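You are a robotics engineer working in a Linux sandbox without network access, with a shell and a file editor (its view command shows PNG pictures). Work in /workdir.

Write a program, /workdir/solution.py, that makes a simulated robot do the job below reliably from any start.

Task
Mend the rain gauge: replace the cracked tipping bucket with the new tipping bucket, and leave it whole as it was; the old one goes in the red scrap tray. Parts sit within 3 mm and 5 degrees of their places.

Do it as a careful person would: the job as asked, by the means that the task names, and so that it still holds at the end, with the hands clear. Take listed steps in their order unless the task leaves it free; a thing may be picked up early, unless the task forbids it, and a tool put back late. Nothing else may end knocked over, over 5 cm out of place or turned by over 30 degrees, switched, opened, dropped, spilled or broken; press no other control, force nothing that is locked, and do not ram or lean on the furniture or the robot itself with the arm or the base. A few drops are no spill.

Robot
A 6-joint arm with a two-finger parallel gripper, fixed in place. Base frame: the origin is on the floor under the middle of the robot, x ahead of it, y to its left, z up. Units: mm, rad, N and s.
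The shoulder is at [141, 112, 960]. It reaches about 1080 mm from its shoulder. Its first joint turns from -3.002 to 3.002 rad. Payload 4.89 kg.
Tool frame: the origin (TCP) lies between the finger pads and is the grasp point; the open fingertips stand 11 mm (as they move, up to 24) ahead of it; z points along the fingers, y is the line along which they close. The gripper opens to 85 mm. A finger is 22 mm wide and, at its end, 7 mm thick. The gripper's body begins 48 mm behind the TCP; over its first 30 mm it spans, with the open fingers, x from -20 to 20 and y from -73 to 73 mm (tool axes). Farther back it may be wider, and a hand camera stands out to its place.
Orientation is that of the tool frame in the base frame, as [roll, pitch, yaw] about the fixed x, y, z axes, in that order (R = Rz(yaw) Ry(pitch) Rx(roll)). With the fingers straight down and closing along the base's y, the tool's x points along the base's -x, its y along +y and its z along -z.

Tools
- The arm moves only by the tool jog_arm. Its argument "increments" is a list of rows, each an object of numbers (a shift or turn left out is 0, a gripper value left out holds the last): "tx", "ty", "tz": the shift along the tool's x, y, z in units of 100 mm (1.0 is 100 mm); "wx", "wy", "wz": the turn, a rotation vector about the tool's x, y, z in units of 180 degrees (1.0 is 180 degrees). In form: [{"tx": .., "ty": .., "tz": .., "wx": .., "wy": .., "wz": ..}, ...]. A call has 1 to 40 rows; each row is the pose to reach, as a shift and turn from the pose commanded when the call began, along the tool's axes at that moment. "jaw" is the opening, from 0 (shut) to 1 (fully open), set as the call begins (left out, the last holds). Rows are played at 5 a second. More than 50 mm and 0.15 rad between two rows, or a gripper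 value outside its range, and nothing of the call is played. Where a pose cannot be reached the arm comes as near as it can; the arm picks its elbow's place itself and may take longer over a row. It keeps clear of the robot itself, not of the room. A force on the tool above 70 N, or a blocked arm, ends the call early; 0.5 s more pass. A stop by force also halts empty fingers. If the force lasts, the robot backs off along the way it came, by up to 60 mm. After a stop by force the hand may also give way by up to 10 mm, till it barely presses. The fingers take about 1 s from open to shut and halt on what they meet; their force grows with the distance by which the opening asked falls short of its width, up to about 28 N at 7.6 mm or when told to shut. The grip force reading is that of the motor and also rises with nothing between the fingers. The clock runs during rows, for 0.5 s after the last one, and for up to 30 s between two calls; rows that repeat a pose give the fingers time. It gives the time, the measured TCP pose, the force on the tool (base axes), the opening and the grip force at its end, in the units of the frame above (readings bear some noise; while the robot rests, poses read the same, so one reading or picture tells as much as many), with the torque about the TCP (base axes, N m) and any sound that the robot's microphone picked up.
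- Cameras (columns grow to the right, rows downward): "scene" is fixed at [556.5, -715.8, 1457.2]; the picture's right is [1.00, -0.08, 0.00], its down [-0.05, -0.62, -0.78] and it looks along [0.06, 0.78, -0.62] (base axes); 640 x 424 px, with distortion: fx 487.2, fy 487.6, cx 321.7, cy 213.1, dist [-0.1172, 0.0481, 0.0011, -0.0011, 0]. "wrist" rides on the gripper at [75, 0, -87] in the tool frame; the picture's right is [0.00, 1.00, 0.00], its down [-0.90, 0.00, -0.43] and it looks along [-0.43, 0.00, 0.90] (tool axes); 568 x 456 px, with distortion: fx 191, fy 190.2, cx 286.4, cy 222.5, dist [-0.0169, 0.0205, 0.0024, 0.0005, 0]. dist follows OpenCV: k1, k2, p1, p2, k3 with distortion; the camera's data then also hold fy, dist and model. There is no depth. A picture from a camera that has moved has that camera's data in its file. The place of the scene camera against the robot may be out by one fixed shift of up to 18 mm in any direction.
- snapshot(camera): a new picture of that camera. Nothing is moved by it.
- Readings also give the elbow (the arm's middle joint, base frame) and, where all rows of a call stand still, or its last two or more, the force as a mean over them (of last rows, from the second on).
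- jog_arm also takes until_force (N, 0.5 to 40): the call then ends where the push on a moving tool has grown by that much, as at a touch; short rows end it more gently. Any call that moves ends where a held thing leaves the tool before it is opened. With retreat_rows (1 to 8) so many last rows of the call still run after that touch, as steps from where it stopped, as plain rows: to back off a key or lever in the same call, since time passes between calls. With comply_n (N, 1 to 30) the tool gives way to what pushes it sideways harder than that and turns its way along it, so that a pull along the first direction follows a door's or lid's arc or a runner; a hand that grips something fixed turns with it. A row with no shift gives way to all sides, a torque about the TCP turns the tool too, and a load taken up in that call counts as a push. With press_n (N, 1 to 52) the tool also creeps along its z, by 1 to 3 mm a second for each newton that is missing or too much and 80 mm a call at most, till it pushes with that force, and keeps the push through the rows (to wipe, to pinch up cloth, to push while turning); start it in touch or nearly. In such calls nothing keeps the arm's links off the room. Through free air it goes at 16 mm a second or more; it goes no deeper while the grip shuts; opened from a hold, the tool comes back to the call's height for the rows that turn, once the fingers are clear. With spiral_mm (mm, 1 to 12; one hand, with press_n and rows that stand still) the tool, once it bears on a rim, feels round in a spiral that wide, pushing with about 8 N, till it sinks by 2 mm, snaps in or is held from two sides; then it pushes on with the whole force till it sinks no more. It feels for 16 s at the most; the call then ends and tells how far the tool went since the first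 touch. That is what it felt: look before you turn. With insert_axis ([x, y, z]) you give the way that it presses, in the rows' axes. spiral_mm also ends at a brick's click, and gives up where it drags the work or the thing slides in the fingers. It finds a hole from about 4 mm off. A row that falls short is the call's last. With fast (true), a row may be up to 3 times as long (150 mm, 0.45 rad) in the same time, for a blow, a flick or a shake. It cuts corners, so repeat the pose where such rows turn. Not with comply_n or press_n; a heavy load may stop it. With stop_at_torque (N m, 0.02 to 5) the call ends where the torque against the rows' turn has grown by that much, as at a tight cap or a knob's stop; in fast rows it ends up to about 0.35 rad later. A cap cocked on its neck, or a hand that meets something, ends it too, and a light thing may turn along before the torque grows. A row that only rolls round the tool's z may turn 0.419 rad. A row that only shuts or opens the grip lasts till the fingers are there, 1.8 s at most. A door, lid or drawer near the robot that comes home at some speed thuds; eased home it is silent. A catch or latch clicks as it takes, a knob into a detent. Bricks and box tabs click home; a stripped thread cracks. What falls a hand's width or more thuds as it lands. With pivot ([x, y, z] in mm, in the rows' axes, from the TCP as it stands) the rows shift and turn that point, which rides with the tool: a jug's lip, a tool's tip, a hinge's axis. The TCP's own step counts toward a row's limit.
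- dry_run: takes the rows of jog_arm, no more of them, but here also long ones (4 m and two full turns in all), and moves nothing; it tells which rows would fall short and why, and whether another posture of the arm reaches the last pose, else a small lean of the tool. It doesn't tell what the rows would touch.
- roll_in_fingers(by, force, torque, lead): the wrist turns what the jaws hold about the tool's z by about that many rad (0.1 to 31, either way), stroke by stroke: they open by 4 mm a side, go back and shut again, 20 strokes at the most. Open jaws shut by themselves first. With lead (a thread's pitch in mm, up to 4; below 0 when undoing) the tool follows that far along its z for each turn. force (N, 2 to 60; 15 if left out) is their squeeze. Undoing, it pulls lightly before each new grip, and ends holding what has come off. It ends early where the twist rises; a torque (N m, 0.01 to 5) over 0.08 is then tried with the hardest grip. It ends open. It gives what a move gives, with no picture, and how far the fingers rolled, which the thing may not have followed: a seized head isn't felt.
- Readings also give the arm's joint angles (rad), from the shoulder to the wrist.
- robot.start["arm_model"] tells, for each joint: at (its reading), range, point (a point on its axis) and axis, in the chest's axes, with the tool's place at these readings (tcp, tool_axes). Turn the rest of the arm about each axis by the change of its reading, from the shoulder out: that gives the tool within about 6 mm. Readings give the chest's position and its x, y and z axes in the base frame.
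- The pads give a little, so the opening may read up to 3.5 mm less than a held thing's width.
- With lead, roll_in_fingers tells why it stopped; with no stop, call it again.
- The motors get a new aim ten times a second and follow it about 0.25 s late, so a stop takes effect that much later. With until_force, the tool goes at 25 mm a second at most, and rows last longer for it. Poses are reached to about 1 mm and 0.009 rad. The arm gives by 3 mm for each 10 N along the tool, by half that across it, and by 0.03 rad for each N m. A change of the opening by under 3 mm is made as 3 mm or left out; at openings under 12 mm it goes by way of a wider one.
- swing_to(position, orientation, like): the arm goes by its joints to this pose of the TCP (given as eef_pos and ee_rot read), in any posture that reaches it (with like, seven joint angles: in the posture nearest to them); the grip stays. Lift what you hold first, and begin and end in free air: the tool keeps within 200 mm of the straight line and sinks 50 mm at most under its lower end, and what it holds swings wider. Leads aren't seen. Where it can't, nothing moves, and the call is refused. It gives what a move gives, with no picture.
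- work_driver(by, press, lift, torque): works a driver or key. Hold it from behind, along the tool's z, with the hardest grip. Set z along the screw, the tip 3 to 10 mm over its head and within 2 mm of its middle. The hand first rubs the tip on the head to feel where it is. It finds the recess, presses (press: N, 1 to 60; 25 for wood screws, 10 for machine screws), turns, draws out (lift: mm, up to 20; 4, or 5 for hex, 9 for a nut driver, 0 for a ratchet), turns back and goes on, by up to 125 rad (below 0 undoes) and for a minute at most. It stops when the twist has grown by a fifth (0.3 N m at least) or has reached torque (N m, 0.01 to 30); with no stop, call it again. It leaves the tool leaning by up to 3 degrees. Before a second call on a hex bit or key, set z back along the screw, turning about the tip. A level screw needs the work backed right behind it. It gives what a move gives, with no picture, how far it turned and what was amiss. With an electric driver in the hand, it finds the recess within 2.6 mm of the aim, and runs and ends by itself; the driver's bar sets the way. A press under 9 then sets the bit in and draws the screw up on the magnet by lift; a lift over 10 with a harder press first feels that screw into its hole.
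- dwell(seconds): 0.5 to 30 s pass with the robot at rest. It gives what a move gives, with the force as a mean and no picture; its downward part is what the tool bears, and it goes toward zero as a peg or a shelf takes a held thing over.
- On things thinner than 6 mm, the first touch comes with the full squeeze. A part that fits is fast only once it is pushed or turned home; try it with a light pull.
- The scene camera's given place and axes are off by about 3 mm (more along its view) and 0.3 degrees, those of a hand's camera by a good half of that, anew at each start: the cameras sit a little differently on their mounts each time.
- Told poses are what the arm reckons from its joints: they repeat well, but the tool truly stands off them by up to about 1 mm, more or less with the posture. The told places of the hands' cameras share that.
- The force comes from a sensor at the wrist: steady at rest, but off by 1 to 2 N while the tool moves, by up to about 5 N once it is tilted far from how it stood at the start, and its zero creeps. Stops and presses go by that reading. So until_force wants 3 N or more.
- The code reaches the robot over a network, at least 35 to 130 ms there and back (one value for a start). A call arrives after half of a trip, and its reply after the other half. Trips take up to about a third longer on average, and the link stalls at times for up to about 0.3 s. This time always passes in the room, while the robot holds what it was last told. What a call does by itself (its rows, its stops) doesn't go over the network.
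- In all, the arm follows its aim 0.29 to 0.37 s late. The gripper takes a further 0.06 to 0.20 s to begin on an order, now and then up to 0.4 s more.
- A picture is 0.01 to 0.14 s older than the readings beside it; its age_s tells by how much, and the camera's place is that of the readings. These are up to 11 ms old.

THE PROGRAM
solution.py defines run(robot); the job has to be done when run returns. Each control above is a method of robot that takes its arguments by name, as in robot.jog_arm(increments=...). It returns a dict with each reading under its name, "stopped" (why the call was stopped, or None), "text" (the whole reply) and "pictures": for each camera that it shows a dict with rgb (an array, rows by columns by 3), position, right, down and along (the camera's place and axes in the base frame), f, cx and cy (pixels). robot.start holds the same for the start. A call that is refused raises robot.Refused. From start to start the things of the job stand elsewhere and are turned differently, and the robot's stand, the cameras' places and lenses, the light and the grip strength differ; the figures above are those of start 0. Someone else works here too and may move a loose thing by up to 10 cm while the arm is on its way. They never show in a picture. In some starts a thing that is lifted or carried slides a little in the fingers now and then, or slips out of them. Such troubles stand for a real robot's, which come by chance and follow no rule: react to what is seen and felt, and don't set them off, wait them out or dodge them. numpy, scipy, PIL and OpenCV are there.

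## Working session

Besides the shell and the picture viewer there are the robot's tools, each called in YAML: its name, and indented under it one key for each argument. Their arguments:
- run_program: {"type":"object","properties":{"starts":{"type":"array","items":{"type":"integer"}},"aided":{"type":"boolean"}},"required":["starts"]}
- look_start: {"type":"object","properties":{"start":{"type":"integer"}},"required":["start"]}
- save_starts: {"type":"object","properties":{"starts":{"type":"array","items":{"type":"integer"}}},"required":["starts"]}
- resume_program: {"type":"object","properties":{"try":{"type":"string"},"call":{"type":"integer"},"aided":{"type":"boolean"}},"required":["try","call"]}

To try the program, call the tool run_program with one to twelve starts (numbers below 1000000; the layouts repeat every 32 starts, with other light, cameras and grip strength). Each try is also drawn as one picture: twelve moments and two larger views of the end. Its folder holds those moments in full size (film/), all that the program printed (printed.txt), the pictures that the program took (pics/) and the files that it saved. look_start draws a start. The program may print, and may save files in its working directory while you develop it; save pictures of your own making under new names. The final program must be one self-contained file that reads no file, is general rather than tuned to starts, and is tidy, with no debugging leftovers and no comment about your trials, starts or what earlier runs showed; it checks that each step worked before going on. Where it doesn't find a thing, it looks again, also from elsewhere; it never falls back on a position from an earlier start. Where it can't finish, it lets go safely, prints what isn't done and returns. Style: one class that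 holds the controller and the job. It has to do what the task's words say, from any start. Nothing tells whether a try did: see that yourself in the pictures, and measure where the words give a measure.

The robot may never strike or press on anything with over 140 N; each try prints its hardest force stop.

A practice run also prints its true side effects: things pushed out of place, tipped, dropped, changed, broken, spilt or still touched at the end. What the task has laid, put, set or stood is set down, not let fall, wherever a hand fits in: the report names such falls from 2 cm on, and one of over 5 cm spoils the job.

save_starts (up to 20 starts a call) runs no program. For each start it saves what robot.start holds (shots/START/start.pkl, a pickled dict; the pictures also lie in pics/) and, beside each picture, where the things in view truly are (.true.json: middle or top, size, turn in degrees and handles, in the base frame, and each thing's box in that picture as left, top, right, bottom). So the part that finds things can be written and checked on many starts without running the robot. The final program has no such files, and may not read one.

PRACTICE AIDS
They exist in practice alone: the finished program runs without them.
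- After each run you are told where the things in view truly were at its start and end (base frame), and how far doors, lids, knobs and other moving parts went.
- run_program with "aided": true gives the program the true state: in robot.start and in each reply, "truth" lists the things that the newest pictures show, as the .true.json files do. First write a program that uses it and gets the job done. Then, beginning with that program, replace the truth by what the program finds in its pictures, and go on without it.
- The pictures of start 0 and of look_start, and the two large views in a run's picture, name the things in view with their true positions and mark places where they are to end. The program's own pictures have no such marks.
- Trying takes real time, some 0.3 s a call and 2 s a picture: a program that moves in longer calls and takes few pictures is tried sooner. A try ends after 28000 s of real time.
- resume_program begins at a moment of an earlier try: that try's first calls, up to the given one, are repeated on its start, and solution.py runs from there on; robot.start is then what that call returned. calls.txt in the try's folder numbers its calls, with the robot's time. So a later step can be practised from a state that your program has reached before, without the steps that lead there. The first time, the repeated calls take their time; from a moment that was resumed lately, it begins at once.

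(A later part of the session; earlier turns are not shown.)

```bash
cd /workdir && cat dev/job.py
```

```text
# ---------------------------------------------------------------- the robot at work

DOWN = frame(turn=(np.pi, 0, 0))    # the tool over a thing: fingers down, closing along its y
CRUISE_Z = BOARD_Z + 132            # here the empty hand passes over the whole gauge
WRIST = 242.0                       # from the wrist's centre to the TCP
SIDESTEP = 133.3                    # from the arm's plane to the wrist's centre
KNUCKLE = 100.0                     # from the forearm's end to the wrist's centre
ARM = 813.0                         # from the shoulder to the forearm's end, nearly stretched


class GaugeMender:
    """Controller and job. A step that does not work out raises RuntimeError and is done anew."""

    def __init__(self, robot):
        self.robot = robot
        self.read(robot.start)
        self.aim = self.tool            # the pose last commanded
        self.axis = np.array(robot.start['arm_model']['point'][0][:2])
        self.shoulder_z = robot.start['chest position'][2]
        self.lenses = []                # the wrist camera's told pose in the tool frame
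        self.mount = np.eye(4)          # its correction
        self.board = None
        self.places = {}                # where each thing was last seen
        self.blocked = []               # where something unseen was in the way
        self.part = None                # the part being worked on
        self.held = None                # the part that the fingers hold
        self.hold = None                # its pose in the tool frame
        self.span = 0.0                 # its width between the fingers
        self.misses = Counter()         # for each part, the grips that have failed in a row

    # ------------------------------------------------------------ moving

    def read(self, reply):
        self.reading = reply
        self.tool = frame(reply['eef_pos'], Rotation.from_euler('xyz', reply['ee_rot']).as_rotvec())

    def jog(self, poses, **options):
        """Play these tool poses as rows; tells whether a touch ended the call."""
        steps = [inv(self.aim) @ pose for pose in poses]
        rows = [np.r_[step[:3, 3] / 100, turn_of(step) / np.pi].tolist() for step in steps]
        rows = [dict(zip(('tx', 'ty', 'tz', 'wx', 'wy', 'wz'), row)) for row in rows]
        self.read(self.robot.jog_arm(increments=rows, **options))
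        stopped = self.reading['stopped'] or 'a pose is out of reach' * ('out of reach' in self.reading['text'])
        touched = 'as much as was asked' in stopped
        if touched:
            path = [self.aim] + poses
            between = [a @ frame(f * (inv(a) @ b)[:3, 3], f * turn_of(inv(a) @ b))
                       for a, b in zip(path, path[1:]) for f in np.linspace(0, 1, 20)]
            self.aim = min(between, key=lambda pose: np.dot(apart(pose, self.tool), (1, 50)))
        else:
            self.aim = self.tool if stopped else poses[-1]
        if self.held and (self.reading['width'] < self.span - 4 or 'left the tool' in stopped):
            raise RuntimeError(f'the {self.forget_load(BOARD_Z)} slipped out of the fingers')
        if stopped and not touched:
            raise RuntimeError(stopped)
        return touched

    def forget_load(self, z):
        """Take the held part as lying under the hand on a floor of this height; gives its name."""
        name, self.held = self.held, None
        self.places[name] = laid(self.tool @ self.hold, bulk(name), z)
        return name

    def pan(self, pose):
        """The first joint's angle for the tool at this pose."""
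        x, y = pose[:2, 3] - self.axis
        return np.arctan2(y, x) - np.arcsin(SIDESTEP / np.hypot(x, y))

    def roll(self, pose):
        """The last joint's angle for the tool at this pose."""
        return wrap(np.pi + self.pan(pose) - yaw_of(pose))

    def facing(self, pose):
        """This pose or its half-turned twin, whichever is easier on the wrist."""
        return min(pose, pose @ HALF_TURN, key=lambda twin: abs(self.roll(twin)))

    def reachable(self, pose):
        """This tool pose, leaned outward if the arm is too short for it."""
        outward = (pose[:2, 3] - self.axis) / norm(pose[:2, 3] - self.axis)
        for extra in np.radians(np.arange(36)):
            leaned = frame(turn=(outward[1] * extra, -outward[0] * extra, 0)) @ pose
            leaned[:3, 3] = pose[:3, 3]
            wrist = leaned @ frame((0, 0, -WRIST))
            wrist = inv(level(self.axis, self.shoulder_z, self.pan(wrist))) @ wrist
            lean = np.arctan2(wrist[0, 2], -wrist[2, 2])
            if np.hypot(wrist[0, 3] - KNUCKLE * np.cos(lean), wrist[2, 3] - KNUCKLE * np.sin(lean)) < ARM:
                return leaned
        raise RuntimeError('a place is out of reach')

    def move(self, goal, speed=200.0, **options):
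        """Go straight to a tool pose, the way round that the wrist allows; tells of a touch."""
        start, way = self.aim, goal[:3, 3] - self.aim[:3, 3]
        spin = self.pan(goal) - self.pan(start) - self.roll(goal) + self.roll(start)
        lean, tilt = lean_of(start[:3, 2]), lean_of(goal[:3, 2]) - lean_of(start[:3, 2])
        count = int(1.25 * max(5 * norm(way) / speed, (abs(spin) + norm(tilt)) / 0.13)) + 1
        shares = np.arange(1, count + 1) / count
        shares -= np.sin(2 * np.pi * shares) / (8 * np.pi)
        poses = [frame(start[:3, 3] + f * way, lean + f * tilt) @ frame(turn=(0, 0, yaw_of(start) + f * spin)) @ DOWN
                 for f in shares] + [goal]
        for first in range(0, len(poses), 40):
            if self.jog(poses[first:first + 40], **options):
                return True
        error = self.tool[:3, 3] - goal[:3, 3]
        if norm(way) > 20:
            self.aim = frame(error * (1 if norm(error) > 3 else 0.3)) @ goal
        return False

    def set_jaws(self, opening):
        self.jog([self.aim] * 2, jaw=min(opening / 85, 1))

    def at_height(self, pose, z):
        return raised(pose, z - pose[2, 3])

    def rise(self, z):
        """Lift the tool straight up to this height, unless it is there already."""
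        if self.aim[2, 3] < z - 2:
            self.move(self.reachable(self.at_height(self.aim, z)), 80 if self.held else 150)

    def descend(self, goal, speed=25.0):
        """Go down to a tool pose or to the first touch; tells how far above the pose it ended."""
        self.move(goal, speed, until_force=4)
        return self.tool[2, 3] - goal[2, 3]

    def gaps(self, points, name):
        """How far these points of the board's plane are from a thing."""
        axes = frame(turn=(0, 0, yaw_of(self.places[name])))[:2, :2]
        local, corners = points @ axes, apply(self.places[name], bulk(name))[:, :2] @ axes
        return norm(local - np.clip(local, corners.min(0), corners.max(0)), axis=-1)

    def safe_height(self, goal):
        """The height at which the hand and its load pass over everything on the way to a pose."""
        tops = {name: apply(pose, bulk(name))[:, 2].max() for name, pose in self.places.items() if name != self.held}
        if not self.held:
            return max(CRUISE_Z, max(tops.values(), default=0) + 35)
        ends = self.aim, self.reachable(self.at_height(goal, CRUISE_Z))
        load = np.concatenate([apply(pose @ self.hold, bulk(self.held)) - pose[:3, 3] for pose in ends])
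        hang, radius = -load[:, 2].min(), norm(load[:, :2], axis=1).max()
        z = BOARD_Z + 35 + hang
        for name, top in tops.items():
            gap = self.gaps(np.linspace(self.aim[:2, 3], goal[:2, 3], 30), name).min()
            if gap < radius + 30:
                z = max(z, top + 20 + hang)
            elif gap < 140:
                z = max(z, top + 10)
        return z

    def travel(self, goal, z=0.0):
        """Cross over to above a tool pose, at a safe height and at least at z."""
        here, there = (complex(*pose[:2, 3] - self.axis) for pose in (self.aim, goal))
        if abs(np.angle(there) - np.angle(here)) > 1.2:
            # A straight way would cut in too close to the robot.
            halfway = np.exp((np.log(here) + np.log(there)) / 2)
            self.travel(frame((*self.axis + (halfway.real, halfway.imag) - self.aim[:2, 3], 0)) @ self.aim, z)
        self.rise(self.safe_height(goal))
        if self.held:
            # A load that has slid down in the fingers would catch on what it has to pass over.
            self.check_hold()
            self.rise(self.safe_height(goal))
            z = max(z, self.aim[2, 3])
        z = max(z, self.safe_height(goal))
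        self.move(self.reachable(self.at_height(goal, z)), 90 if self.held else 200)

    def overlook(self, xy, yaw, z):
        """Bring the hand over a place to look at it, or as near as arm and wrist allow."""
        outward = xy - self.axis
        station = level(self.axis + outward * min(1, 900 / norm(outward)), 0, yaw)
        beyond = self.roll(station) - np.clip(self.roll(station), -2.8, 2.8)
        self.travel(station @ frame(turn=(0, 0, beyond)) @ DOWN, z)

    # ------------------------------------------------------------ seeing

    def look(self, name=None):
        """A wrist picture; the hand, its load and whatever may hide the named thing are masked."""
        view = make_view(self.robot.snapshot(camera='wrist')['pictures']['wrist'], self.mount)
        self.lenses.append(inv(self.tool) @ view.told)
        lens = np.mean(self.lenses, 0)
        view.tool = view.told @ inv(frame(lens[:3, 3], turn_of(lens)))
        view.hidden = paint(view, hand_solids(self.reading['width']), view.tool, 3)
        if self.held not in (None, name):
            view.hidden |= paint(view, [bulk(self.held)], view.tool @ self.hold, 3)
        for other, solids in ((COVER, [bulk(COVER)]), (CLIP, BRIDGE)):
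            if name not in (None, COVER, other, self.held) and other in self.places and other != self.held:
                view.hidden |= paint(view, solids, self.places[other], 2)
        if name == NEW != self.held:
            # The drain slits are as black as the bucket, but thin enough to be wiped out.
            slits = paint(view, SLITS, self.places[BASE], 2)
            view.rgb[slits] = cv2.morphologyEx(view.rgb, cv2.MORPH_CLOSE, np.ones((7, 7)))[slits]
        return view

    def spot(self, view, name):
        """The pose of a thing that stands upright in a picture, or None."""
        thing, last = THINGS[name], self.places.get(name)
        if name in (COVER, BASE):
            yaws = yaw_of(last) + np.radians(np.arange(-45, 46, 3))
            guesses = [scan(view, name, last[2, 3], last[:2, 3], 130, yaws)[0]]
        else:
            heights = {BOARD_Z, BOARD_Z if last is None else last[2, 3]}
            turns = np.outer(np.radians(np.arange(0, 180, 6)), (0, 0, 1))
            matches = [match for patch in find_patches(view, thing, self.board) for z in heights
                       for match in match_patches([view], [patch], thing.shape, turns, z)[:1]]
            guesses = [pose for overlap, pose in sorted(matches, key=lambda match: -match[0]) if overlap > 0.6]
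            if name == TRAY:
                return guesses[0] if guesses else None
        reaches = (1.5, 1.5, 1) if name == BASE else (6, 4, 3, 2, 1.5, 1.5)
        fits = [fit_shape([view], thing.shape, thing.colour, guess, (3, 3, 0, 0, 0, 0.1), reaches=reaches)
                for guess in guesses[:4] + ([] if last is None else [last])]
        # Of fits that are about as good, the one that needs no move is the likeliest.
        best = max((fit for fit in fits if fit.support > thing.proof), default=None,
                   key=lambda fit: fit.support + 0.2 * (last is not None and alike(fit.pose, last, 6, 0.15)))
        return best and best.pose

    def enter(self, name, pose):
        """Keep a thing's place, and its way round as long as the wrist can follow that."""
        pose = twin_near(pose, self.places[name]) if name in self.places else self.facing(pose)
        self.places[name] = pose if abs(self.roll(pose)) < (2.8 if name in (COVER, BASE) else 2) else pose @ HALF_TURN

    def note(self, name, view=None):
        """Enter the place of a thing if a picture shows it upright; tells whether it does."""
        pose = self.spot(view or self.look(name), name)
        if pose is not None:
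            self.enter(name, pose)
        return pose is not None

    def guises(self, name, views):
        """Each shape by which a part may show itself; the views are masked to suit it."""
        yield THINGS[name]
        if name == COVER:
            for view in views:
                view.hidden |= paint(view, PLATE, self.places[BASE], 2)
            yield from FACES

    def shade(self, pose):
        """How bright, against its rim, the cover is inside where this pose puts its black funnel."""
        yaw = yaw_of(self.aim) if pose[2, 2] > 0.7 else np.arctan2(pose[1, 2], pose[0, 2])
        self.overlook(apply(pose, (0, 0, 120))[:2], yaw, apply(pose, bulk(COVER))[:, 2].max() + 55)
        view = self.look()
        inside, with_rim = (view.rgb.mean(2)[paint(view, MOUTH, pose, grow) & ~view.hidden] for grow in (0, 4))
        return np.median(inside) / np.percentile(with_rim, 97)

    def examine(self, name, point):
        """Enter the pose of a part that lies anyhow near a point; tells whether it is there."""
        views, ahead = [], self.pan(frame(point)) + np.pi + np.random.uniform(-0.6, 0.6)
        for turn in (-2, 0, 2):
            self.overlook(point[:2], ahead + turn, max(CRUISE_Z, point[2] + 110))
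            views.append(self.look(name))
        for guise in self.guises(name, views):
            pose = fit_freely(views, guise, self.board, point)
            if pose is None:
                continue
            if guise.colour == LIGHT:
                pose = twin_near(pose, self.places[name] @ inv(guise.lie)) @ guise.lie
            if name == COVER and self.shade(pose) > (0.37 if pose[2, 2] > 0.7 else self.shade(pose @ OVERTURNED)):
                pose = pose @ OVERTURNED
            self.enter(name, self.seat(name) if alike(pose, self.seat(name), 5, 0.2) else pose)
            return True
        return False

    def search(self, name):
        """Look for a thing, upright or fallen: where it last was, then all over the board."""
        last = self.places.get(name, self.aim)
        stations = [self.board @ frame((along, 0, 0), (0, 0, np.pi / 2)) for along in (-260, 0, 260)]
        stations.sort(key=lambda station: apart(station, last)[0])
        stations = [station @ frame(turn=(0, 0, turn)) for turn in (0, np.pi / 2, -np.pi / 2) for station in stations]
        tried = []
        for station in [last] + stations:
            self.overlook(station[:2, 3], yaw_of(self.facing(station)), CRUISE_Z + 80)
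            if not self.held:
                self.set_jaws(85)
            view = self.look(name)
            if name == TRAY:
                if self.note(name, view):
                    return
                continue
            for guise in self.guises(name, [view]):
< truncated lines 277-380 >
...SE_Z)
            if self.note(BASE) and alike(self.places[BASE], base, 1.2, 0.02):
                self.places[BASE] = base
                return

    def check_hold(self):
        """Measure how the held part sits in the fingers, where it may have slid; tells whether it could."""
        if self.hold[2, 2] > -0.9 or abs(self.hold[0, 3]) > 15:
            # Only a part that hangs upright, held near its middle, shows enough of itself.
            return False
        view, thing = self.look(self.held), THINGS[self.held]
        pinch = frame(apply(self.hold, (0, 0, 0.68 * thing.size[2]))) @ DOWN
        shape = [apply(inv(pinch) @ self.hold, solid) for solid in thing.shape]
        best = None
        for slide, swing in product((0, -4, -8, -12, -17, -23, 4), (0, 0.15, -0.15)):
            guess = view.tool @ pinch @ frame((0, 0, slide), (0, swing, 0))
            fit = fit_shape([view], shape, thing.colour, guess, (1, 0.4, 3, 0.002, 0.05, 0.004))
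            if best is None or fit.support > max(best.support + 0.1, 0.8):
                best = fit
            if best.support > 0.85:
                break
        if best.support > 0.7:
            self.hold = inv(view.tool) @ best.pose @ inv(pinch) @ self.hold
        return best.support > 0.7

    # ------------------------------------------------------------ handling

    def grip(self, name, width):
        """Shut the fingers on a part of this width and draw it up."""
        opening = self.reading['width']
        self.set_jaws(0)
        if abs(self.reading['width'] - width) > 3.5:
            self.set_jaws(opening)
            raise RuntimeError(f'the fingers missed the {name}')
        self.held, self.hold, self.span = name, inv(self.tool) @ self.places[name], self.reading['width']
        self.misses[name] = 0
        self.move(raised(self.aim, 14), 20)

    def pick(self, name):
        """Take a part from wherever it is."""
        self.part = name
        thing, pose = THINGS[name], self.find(name)
        if abs(pose - self.seat(name))[2, 3] < 0.1 and not self.seated(name):
            # The whole gauge has been moved.
            self.enter(BASE, self.at_height(pose, BOARD_Z))
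        self.misses[name] += 1
        self.set_jaws(thing.size[1] + 20)
        if self.descend(self.reachable(raised(pose, thing.grip) @ DOWN)) > 2.5:
            raise RuntimeError(f'the way to the {name} is blocked')
        if not self.note(name) or not alike(self.places[name], pose, 4, 0.1):
            raise RuntimeError(f'the {name} is no longer where it was')
        self.grip(name, thing.size[1])
        # The fingers have centred the part between them and squared it.
        self.hold = frame(self.hold[:3, 3] * (1, 0, 1), turn_of(self.hold @ DOWN) * (0, 1, 0)) @ DOWN

    def let_go(self, z):
        """Leave the held part on a floor of this height and draw the hand up."""
        self.forget_load(z)
        self.set_jaws(self.span + 10)
        self.move(raised(self.aim, 30), 60)
        self.rise(self.safe_height(self.aim))
        self.move(self.reachable(level(self.aim[:2, 3], self.aim[2, 3], yaw_of(self.aim)) @ DOWN))
        self.set_jaws(85)

    def put_down(self, place, floor=BOARD_Z):
        """Set the held part down by touch, turned like this pose, on a floor of this height."""
        self.travel(place @ inv(self.hold))
        early = 7 if self.check_hold() and not self.blocked else 14    # how much too soon the floor may be felt
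        goal = self.reachable(self.at_height(place, floor) @ inv(self.hold))
        goal = raised(goal, floor - apply(goal @ self.hold, bulk(self.held))[:, 2].min())
        if self.descend(raised(goal, 16)) > 2 or self.descend(raised(goal, -12), 10) > 12 + early:
            self.blocked.append(place[:2, 3])
            self.rise(self.aim[2, 3] + 25)
            raise RuntimeError(f'something is in the way of the {self.held}')
        self.let_go(floor)

    def free_place(self, name, turning=False):
        """A clear place near the hand, with room for a part and the fingers or for turning it."""
        thing = THINGS[name]
        size = (240, 90) if turning else (max(thing.size[0], 30), thing.size[1] + 20)
        room = box(np.linspace(-0.5, 0.5, 11) * size[0], np.linspace(-0.5, 0.5, 5) * size[1], [0])
        centres = apply(self.board, box(np.arange(-360, 361, 15), np.arange(-135, 136, 15), [0]))
        outward = centres[:, :2] - self.axis
        toll = norm(centres[:, :2] - self.aim[:2, 3], axis=1)
        toll += 1e4 * (abs(norm(outward, axis=1) - 640) > (200 if turning else 220))
        # The buckets are to be carried over bare board.
        for other in (NEW, TRAY):
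            lane = np.linspace(self.places[BASE][:2, 3], self.places[other][:2, 3], 20)
            toll += 100 * (norm(centres[:, None, :2] - lane, axis=2).min(1) < 50 + size[0] / 2)
        for xy in self.blocked:
            toll += 1e3 * (norm(centres[:, :2] - xy, axis=1) < 80)
        choices = []
        for turn in np.radians(np.arange(-90, 90, 15)):
            yaw = yaw_of(self.aim) + turn
            points = centres[:, None] + apply(frame(turn=(0, 0, yaw)), room)
            gap = np.min([self.gaps(points[..., :2], other).min(1) for other in self.places if other != name], 0)
            margin = (BOARD_SIZE / 2 - abs(apply(inv(self.board), points)[..., :2])).min((1, 2))
            cost = toll + 30 * abs(turn) + 2e4 / (np.minimum(gap, 75) + 10)
            cost += 1e4 * (margin < (-20 if turning else 30))
            if turning:
                # A hand that tilts along the arm would bring the forearm down on the bench.
                cost += 1e4 * (abs(outward @ (np.cos(yaw), np.sin(yaw))) > 0.45 * norm(outward, axis=1))
            choices.append((cost.min(), level(centres[cost.argmin()], BOARD_Z, yaw)))
        return self.facing(min(choices, key=lambda choice: choice[0])[1])

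    def stand_up(self, name):
        """Fetch a fallen part to a clear place and set it upright there, by quarter turns."""
        place = None
        for _ in range(8):
            if self.stands(name) and self.misses[name] < 2:
                return
            # The fingers close along a level axis of the part, about which another axis is turned up.
            pose = max(self.places[name], self.places[name] @ HALF_TURN, key=lambda twin: twin[2, 0])
            pinches = [pinch for pinch in THINGS[name].pinches if abs(pose[2, pinch.across]) < 0.75
                       and pinch.tilts[0] <= np.arccos(np.clip(pose[2, 2], -1, 1)) <= pinch.tilts[1]]
            across, width, hub, back, _ = pinches[self.misses[name] % len(pinches)]
            hub, (x, y, z), up = apply(pose, hub), pose[:3, across], pose[:3, 0 if across == 2 else 2]
            axes = self.facing(level(hub, hub[2], np.arctan2(-x, y)) @ frame(turn=(np.arcsin(z), 0, 0)))
            lean = np.arctan2(up @ axes[:3, 0], up @ axes[:3, 2])
            if place is not None and alike(self.at_height(axes, BOARD_Z), place, 50, 0.35) and abs(lean) > 0.8:
                # The hand tilts away from the camera's side to grip, and towards it to set down.
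                axes, lean = axes @ HALF_TURN if lean > 0 else axes, -abs(lean)
                tilt, turn, place = -np.pi / 4, min(-lean, np.pi / 2), level(hub, BOARD_Z, yaw_of(axes))
            else:
                # It is laid flat at the clear place, unless it rests on its back.
                flat = np.pi / 2 * np.round(lean / (np.pi / 2)) if abs(lean) < 2.3 else lean
                tilt, turn, place = 0, flat - lean, None
            grasp = self.reachable(axes @ frame(turn=(0, tilt, 0)) @ DOWN)
            corners, fingers = apply(pose, bulk(name)), apply(grasp, np.concatenate(hand_solids(width)))
            back = max(back, ((hub - corners) @ grasp[:3, 2]).max() - 22,
                       (fingers[:, 2].min() - corners[:, 2].min() - 2) / grasp[2, 2])
            grasp = grasp @ frame((0, 0, -back))
            self.misses[name] += 1
            self.travel(grasp)
            self.set_jaws(width + 16)
            gap = self.descend(grasp)
            if gap > 12:
                raise RuntimeError(f'the way to the {name} is blocked')
            if gap > 1.5:
                self.move(raised(self.aim, 2), 20)
            self.grip(name, width)
            place = self.free_place(name, turning=True) if place is None else place
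            self.put_down(place @ frame(turn=(0, turn, 0)) @ inv(axes) @ self.places[name])
            if name != COVER:
                self.search(name)
        raise RuntimeError(f'the {name} cannot be stood up')

    def align(self, pose):
        """Bring the held part to a pose more closely than a single move does."""
        goal = self.reachable(pose @ inv(self.hold))
        for _ in range(5):
            self.jog([raised(goal, 5) @ frame(turn=(0.02, 0.02, 0)), goal, goal], until_force=6)
            miss = (pose - self.tool @ self.hold)[:3, 3] * (1, 1, 0)
            if norm(miss) < 0.4:
                break
            if norm(miss) > 1:
                goal = frame(miss) @ goal
            else:
                # The first joint is too coarse for so small a step, so the wrist makes it.
                x, y, _ = miss @ goal[:3, :3] / (WRIST + self.hold[2, 3])
                goal = goal @ frame((0, 0, -WRIST), (-y, x, 0)) @ frame((0, 0, WRIST))

    def press_home(self, home_z, rest):
        """Push the held part down in small steps until it snaps in; tells whether it did."""
        while 'snap' not in self.reading['text']:
            push = self.reading['contact_force'] - rest
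            gap = self.tool[2, 3] - home_z
            if push[2] > (50 if gap < 3 else 12) or gap < -10:
                return False
            self.jog([frame((*push[:2] * 0.08, -2)) @ self.aim] * 3)
        return True

    def install(self):
        """Put the held part into its seat in the gauge."""
        name, thing = self.held, THINGS[self.held]
        self.sight_base()
        self.travel(self.seat(name) @ inv(self.hold))
        for offset in ((0, 0), (0, 0), (0, 1), (0, -1), (1.5, 0), (-1.5, 0)):
            self.check_hold()
            hover = raised(self.seat(name) @ frame((*offset, 0)), thing.hover)
            if self.descend(self.reachable(hover @ inv(self.hold))) > 2:
                self.move(raised(self.aim, 10), 40)
                continue
            self.check_hold()
            self.align(hover)
            rest = np.array(self.reading['contact_force'])
            home_z = (self.seat(name) @ inv(self.hold))[2, 3]
            gap = self.descend(self.at_height(self.aim, home_z), 10)
            done = gap < 3.5 if name == NEW else self.press_home(home_z, rest)
            self.jog([frame(self.tool[:3, 3] - self.aim[:3, 3]) @ self.aim] * 2)
            if done:
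                break
            self.move(self.at_height(self.aim, home_z + thing.hover + 5), 20)
        else:
            raise RuntimeError(f'the {name} does not go into its seat')
        self.let_go(self.seat(name)[2, 3])
        if not self.sits(name):
            raise RuntimeError(f'the {name} does not sit in its place')

    def make_room(self, name):
        """Move away the tall cover if it stands close to a part, and small parts that have hindered the hand."""
        middle = apply(self.places[name], centre_of(THINGS[name].shape))[:2]
        for other, room in ((COVER, 80), (CLIP, 45), (NEW, 45)):
            hinders = other == COVER or self.misses[name] > self.misses[other]
            if hinders and not self.seated(other) and self.gaps(middle, other) < room:
                self.take_off(other)

    def recover(self):
        """Get the hand empty and clear, and the part it was working on standing."""
        if self.held:
            hanging = DOWN @ self.hold
            self.put_down(self.free_place(self.held) @ (hanging if hanging[2, 2] < 0.9 else np.eye(4)))
        self.set_jaws(max(self.reading['width'], self.span + 10))
        self.rise(CRUISE_Z)
        name = self.part
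        if name:
            self.search(name)
            if name == OLD and self.scrapped():
                return
            if name != COVER:
                self.make_room(name)
            self.part = name
            self.stand_up(name)

    # ------------------------------------------------------------ the job

    def take_off(self, name):
        self.pick(name)
        self.put_down(self.free_place(name))
        self.find(name)

    def scrapped(self):
        """Whether the cracked bucket was last seen lying inside the tray."""
        corners = apply(inv(self.places[TRAY]) @ self.places[OLD], bulk(OLD))
        return (abs(corners.mean(0)[:2]) < np.array(THINGS[TRAY].size[:2]) / 2 - 8).all() and corners[:, 2].min() < 10

    def scrap_old(self):
        if not self.scrapped():
            self.pick(OLD)
            self.put_down(self.find(TRAY), BOARD_Z + 4)
            if not self.note(OLD):
                self.search(OLD)
        self.find(TRAY)
        if not self.scrapped():
            raise RuntimeError(f'the {OLD} is not in the tray')

    def put_in(self, *names):
        for name in names:
            # A clip that fell on the gauge may have knocked the bucket out again.
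            if name == NEW and self.seated(NEW) and self.sits(NEW):
                continue
            if name == NEW and self.seated(CLIP):
                self.take_off(CLIP)
            self.pick(name)
            self.install()

    def attempt(self, step, *arguments):
        """Do a step, again after any trouble; tells whether it was done."""
        for retry in range(7):
            try:
                if retry:
                    self.recover()
                step(*arguments)
                return True
            except Exception as trouble:
                print(f'Trouble: {trouble}.')
        return False

    def give_up(self):
        """Set down whatever the hand holds, right where it is, and draw the hand up."""
        if self.held:
            self.descend(self.at_height(self.aim, BOARD_Z))
            self.let_go(BOARD_Z)
        self.rise(CRUISE_Z)

    def run(self):
        steps = [('find the gauge and the kit', self.survey),
                 (f'take off the {COVER}', self.take_off, COVER),
                 (f'take off the {CLIP}', self.take_off, CLIP),
                 (f'put the {OLD} in the tray', self.scrap_old),
                 (f'put in the {NEW} and the {CLIP}', self.put_in, NEW, CLIP),
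                 (f'put back the {COVER}', self.put_in, COVER)]
        while steps and self.attempt(*steps[0][1:]):
            steps.pop(0)
        self.part = None
        if steps:
            if not self.attempt(self.recover):
                self.attempt(self.give_up)
            print('Not done: ' + '; '.join(step[0] for step in steps) + '.')
        else:
            self.attempt(self.rise, CRUISE_Z + 60)
            print('The rain gauge is mended.')


def run(robot):
    GaugeMender(robot).run()
```

```bash
cd /workdir && sed -n 270,385p dev/job.py; cat dev/probe.py; cat dev/tips.py; cat dev/audit.py
```

```text
                self.set_jaws(85)
            view = self.look(name)
            if name == TRAY:
                if self.note(name, view):
                    return
                continue
            for guise in self.guises(name, [view]):
                for _, point in likely_patches(view, guise, self.board, last[:3, 3]):
                    if all(norm(point[:2] - other[:2]) > 30 for other in tried):
                        tried.append(point)
                        if self.examine(name, point):
                            return
            if name != COVER and self.note(name, view):
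                return
        raise RuntimeError(f'the {name} is nowhere to be seen')

    def stands(self, name):
        """Whether a thing was last seen upright."""
        return self.places[name][2, 2] > 0.99999

    def find(self, name):
        """Bring the hand over a thing and measure its pose; a fallen part is stood up first."""
        for _ in range(5):
            self.stand_up(name)
            guess = self.places[name]
            self.travel(guess @ DOWN)
            if not self.note(name):
                self.search(name)
            elif alike(self.places[name], guess, 12, 0.2):
                return self.places[name]
        raise RuntimeError(f'the {name} could not be pinned down')

    def wide_views(self):
        """The first scene picture, then more pictures with the arm swung round step by step."""
        yield make_view(self.robot.start['pictures']['scene']), self.axis + (250, 0), 1000
        for azimuth in np.linspace(1.5, -1.5, 5) * np.copysign(1, self.aim[1, 3]):
            outward = np.array([np.cos(azimuth), np.sin(azimuth)])
            self.travel(level(self.axis + 520 * outward, 0, azimuth + np.pi / 2) @ DOWN, CRUISE_Z + 180)
            yield self.look(), self.axis + 700 * outward, 400
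            yield make_view(self.robot.snapshot(camera='scene')['pictures']['scene']), self.axis + (250, 0), 1000

    def survey(self):
        """Find the gauge, the board, the tray and the new bucket."""
        self.places.clear()
        z = BOARD_Z + THINGS[COVER].home
        for wide, around, half in self.wide_views():
            guess, score = scan(wide, COVER, z, around, half, np.radians(np.arange(0, 180, 4)))
            outward = guess[:2, 3] - self.axis
            if score < 0.5 or not 400 < norm(outward) < 1000:
                continue
            self.places[COVER] = self.facing(guess)
            station = level(guess[:2, 3] - 170 * outward / norm(outward), 0, np.arctan2(*outward[::-1]) + np.pi)
            self.travel(station @ DOWN, CRUISE_Z + 150)
            overview = self.look()
            if self.note(COVER, overview):
                break
        else:
            raise RuntimeError('the gauge is nowhere to be seen')
        gauge = self.places[COVER][:2, 3]
        wide.camera = frame((*(gauge - guess[:2, 3]), 0)) @ wide.camera
        self.board = find_board([wide, overview], gauge)
        self.calibrate(overview)
        for name, solids in ((COVER, [bulk(COVER)]), (BASE, PLATE)):
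            overview.hidden |= paint(overview, solids, self.places[name], 2)
        for name in (TRAY, NEW):
            if not self.note(name, overview):
                self.search(name)
        self.find(NEW)

    def calibrate(self, overview):
        """Measure the gauge's pose and the camera's true mount from several views of the mouth."""
        views, cover = [overview], self.places[COVER]
        for turn in (np.copysign(np.pi / 2, self.roll(cover)), 0):
            self.travel(cover @ frame(turn=(0, 0, turn)) @ DOWN, CRUISE_Z + 10)
            views.append(self.look())
        for close in (False, True):
            if close:
                self.descend(self.reachable(raised(cover, THINGS[COVER].grip + 10) @ DOWN))
                views.append(self.look())
            fit = fit_shape(views, MOUTH, DARK, cover, (5, 5, 0, 0, 0, 0.05), (2.5,) * 3 + (0.003,) * 3,
                            (8, 6, 4, 3, 2, 1.5, 1.5), slack=1.5)
            if fit.support < 0.6:
                raise RuntimeError('the views of the gauge disagree')
            cover, self.mount = fit.pose, self.mount @ fit.mount
            for view in views:
                view.camera = view.told @ self.mount
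        self.places[BASE] = self.at_height(cover, BOARD_Z)
        for name in (COVER, CLIP, OLD):
            self.places[name] = self.seat(name)

    def seat(self, name):
        return raised(self.places[BASE], THINGS[name].home)

    def seated(self, name):
        """Whether a part was last seen in its seat."""
        return alike(self.places[name], self.seat(name), 4, 0.1)

    def sits(self, name):
        """Whether a picture from above shows a part in its seat."""
        thing, hub = THINGS[name], frame((0, 0, THINGS[name].hub))
        self.travel(self.seat(name) @ DOWN)
        fit = fit_shape([self.look(name)], [solid - hub[:3, 3] for solid in thing.shape], thing.colour,
                        self.seat(name) @ hub, (1, 1, 3, 0.02, 0.1, 0.03))
        return fit.support > thing.proof and alike(fit.pose, self.seat(name) @ hub, 3, 0.3)

    def sight_base(self):
        """Look at the gauge from either side, where the load hides nothing, until its place is confirmed."""
        nearer = np.copysign(110, (inv(self.places[BASE]) @ self.aim)[1, 3])
        for side in (nearer, -nearer) * 2:
            base = self.places[BASE]
            self.travel(base @ frame((0, side, 0)) @ DOWN, CRUISE_Z)
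            if self.note(BASE) and alike(self.places[BASE], base, 1.2, 0.02):
                self.places[BASE] = base
                return

    def check_hold(self):


# ---- practice probe
import json, builtins, functools
_f=open('trace.txt','w'); _log=[]; _truth={}; _depth=[0]; _calls=[0]
np.set_printoptions(precision=2,suppress=True,linewidth=250)
def say(*a): _f.write('  '*_depth[0]+' '.join(map(str,a))+'\n'); _f.flush()
def print(*a): say('PRINT',*a); builtins.print(*a)
TN={BASE:'rain gauge base',COVER:'funnel cover',CLIP:'pivot clip',OLD:'cracked tipping bucket',NEW:'new tipping bucket',TRAY:'red scrap tray'}
def brief(x):
    if isinstance(x,np.ndarray) and x.shape==(4,4):
        return f"<{x[0,3]:.1f},{x[1,3]:.1f},{x[2,3]:.1f} y{np.degrees(yaw_of(x)):.1f} t{np.degrees(np.arccos(np.clip(abs(x[2,2]),0,1))):.1f}{'v' if x[2,2]<0 else ''}>"
    if isinstance(x,SimpleNamespace): return 'view' if hasattr(x,'rgb') else ''
    return f'{x:.1f}' if isinstance(x,float) else str(x)
def tr(n):
    t=_truth.get(TN[n]); return f"TRUE {t['centre']} z{t['foot_top_z']} y{t['yaw']} t{t['tilt']}" if t else ''
def wrapm(name,after=None,enter=True):
    if not hasattr(GaugeMender,name): return
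    fn=getattr(GaugeMender,name)
    @functools.wraps(fn)
    def w(self,*a,**k):
        if enter: say(name,*map(brief,a))
        _depth[0]+=enter
        try: r=fn(self,*a,**k)
        finally: _depth[0]-=enter
        if after: after(self,r,*a,**k)
        return r
    setattr(GaugeMender,name,w)
for n in 'survey search find pick let_go put_down install sight_base recover take_off scrap_old put_in align examine sits grip give_up'.split(): wrapm(n)
wrapm('calibrate',lambda s,r,*a: say('MOUNT',s.mount[:3,3],turn_of(s.mount)*1e3,brief(s.places[COVER]),tr(COVER),'board',brief(s.board)))
wrapm('spot',lambda s,r,v,n: say('SPOT',n,brief(r),tr(n)),False)
def _hold(s,r):
    p=s.tool@s.hold; say('HOLD',s.held,s.hold[:3,3],np.degrees(turn_of(s.hold@DOWN)),brief(p),tr(s.held))
wrapm('check_hold',_hold,False)
wrapm('press_home',lambda s,r,z,rest: say('PRESSED',s.held,r,f'gap {s.tool[2,3]-z:.1f}',s.reading['contact_force']-rest))
wrapm('descend',lambda s,r,*a,**k: say(f'GAP {r:.1f}',*(['foot',(inv(s.seat(s.held))@s.tool@s.hold)[:3,3]] if s.held else [])),False)
wrapm('examine',lambda s,r,n,p: say('EXAMINED',n,r,brief(s.places.get(n)),tr(n)),False)
wrapm('shade',lambda s,r,P: say(f'SHADE {r:.2f}',brief(P),tr(COVER)),False)
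wrapm('sits',lambda s,r,n: say('SITS',n,r,brief(s.seat(n)@frame((0,0,THINGS[n].hub))),tr(n)),False)
_fit=fit_shape
def fit_shape(*a,**k):
    r=_fit(*a,**k); say(f'  fit {r.support:.2f}',brief(r.pose)); return r
_jog=GaugeMender.jog
def jog(s,poses,**k):
    try: return _jog(s,poses,**k)
    finally:
        o=s.reading; extra=[l for l in o['text'].split('chest axes')[1].split('\n')[1:] if 'force on the tool changed' not in l and 'mean' not in l]
        say(f"#{_calls[0]} t={o['time_s']} {brief(s.tool)} e={s.tool[:3,3]-poses[-1][:3,3]} F={o['contact_force']} w={o['width']} g={o['grasp_force']}",'STOP' if o['stopped'] else '',extra or '')
GaugeMender.jog=jog
class Spy:
    def __init__(s,r): s.r=r; s.start=r.start; s.Refused=r.Refused; s.last=r.start
    def jog_arm(s,**k): _calls[0]+=1; s.last=s.r.jog_arm(**k); return s.last
    def snapshot(s,**k):
        _calls[0]+=1; o=s.r.snapshot(**k)
        for t in o.get('truth') or []: _truth[t['name']]=t
        _log.append(dict(tag=str(_calls[0]),cam=k['camera'],pos=s.last['eef_pos'],rot=s.last['ee_rot'],width=s.last['width'],truth=o.get('truth'))); json.dump(_log,open('log.json','w'))
        say(f'#{_calls[0]} pic {len(_log)-1}'); return o
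    def __getattr__(s,n): return getattr(s.r,n)
def run(robot):
    GaugeMender(Spy(robot)).run()
import json,glob,re,sys
for d in sorted(g for a in sys.argv[1:] for g in glob.glob('runs/'+a+'*')):
    try: log=json.load(open(d+'/log.json'))
    except Exception: continue
    L=open(d+'/trace.txt').read().split('\n'); out=[]; t=0; last=None; on=False
    for l in L:
        s=l.strip(); m=re.match(r'#\d+ t=([\d.]+)',s)
        if m: t=float(m[1])
        if s.startswith('let_go 768'): on=True; out=[]; t0=t; out.append('rel')
        if not on: continue
        if s.startswith('align'): out.append(f'|al@{t-t0:.0f}')
        if s.startswith('PRESSED'): out.append(f'|{s.split()[2]}@{t-t0:.0f}')
        if s.startswith('PRINT Trou'): out.append('!')
        m=re.match(r'#\d+ pic (\d+)',s)
        if m:
            T=[x for x in log[int(m[1])]['truth'] or [] if x['name']=='new tipping bucket']
            out.append(str(T[0]['tilt']) if T else '.')
    print(d[5:],' '.join(out))
"""Compare every measurement in the traces with the truth; print what is off."""
import sys,re,glob,numpy as np
P=r'<(\S+?),(\S+?),(\S+) y(\S+) t([\d.]+)(v?)>'
T=r'TRUE \[(\S+), (\S+), (\S+)\] z\[(\S+), (\S+)\] y(\S+) t(\S+)'
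for d in sorted(g for a in sys.argv[1:] for g in glob.glob('runs/'+a+'*')):
    L=open(d+'/trace.txt').read().split('\n'); out=[]; sits={}; fits=[]; fmax=0
    for l in L:
        s=l.strip()
        if s.startswith('fit'): fits.append(float(s.split()[1])); continue
        m=re.search(r'F=\[(.*?)\]',s)
        if m: fmax=max(fmax,np.linalg.norm(eval(m[1])))
        m=re.match(r'(SPOT|EXAMINED|SITS|HOLD) (\w+ \w+) (.*?)'+P+' '+T,s)
        if m:
            k,n=m[1],m[2]; x,y,z,yaw,t=map(float,m.groups()[3:8]); X,Y,Z,lo,hi,YAW,TT=map(float,m.groups()[9:])
            e=np.hypot(x-X,y-Y); a=abs((yaw-YAW+90)%180-90)
            if k=='SITS': sits[n]=f"{m[3].strip()[0]}:{lo:.0f}-{hi:.0f},t{TT:.0f},e{e:.1f}"
            elif k=='SPOT' and (e>(7 if 'tray' in n else 4.5) or a>5 or TT>4): out.append(f'SPOT {n} e{e:.0f} a{a:.0f} t{TT:.0f}')
            elif k=='SPOT' and fits and max(fits)<0.65: out.append(f'weak {n} {max(fits)}')
            elif k=='HOLD' and fits and max(fits)>0.7 and (abs(t-TT)>3 or (TT<3 and (e>3 or abs(z-lo)>3))): out.append(f'HOLD {n} e{e:.0f} dz{z-lo:.0f} t{t}/{TT}')
            elif k=='HOLD' and fits and max(fits)<=0.7: out.append(f'hold? {n} {max(fits)}')
            elif k=='EXAMINED' and 'True' in m[3] and (abs((180-t if m[9] else t)-TT)>8 or e>45): out.append(f'EXAM {n} e{e:.0f} t{t}{m[9]}/{TT}')
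        elif s.startswith('SPOT') and 'None' in s: out.append('none '+' '.join(s.split()[1:3]))
        if s.startswith('PRESSED') and 'False' in s: out.append('press failed')
        if s.startswith('PRINT T') and 'mended' not in s: out.append('!!'+s[19:50])
        if s.startswith('PRINT Not'): out.append('FAILED')
        if not s.startswith('#'): fits=[]
    print(d[5:],*sits.values(),f'F{fmax:.0f}','|','; '.join(out))
```

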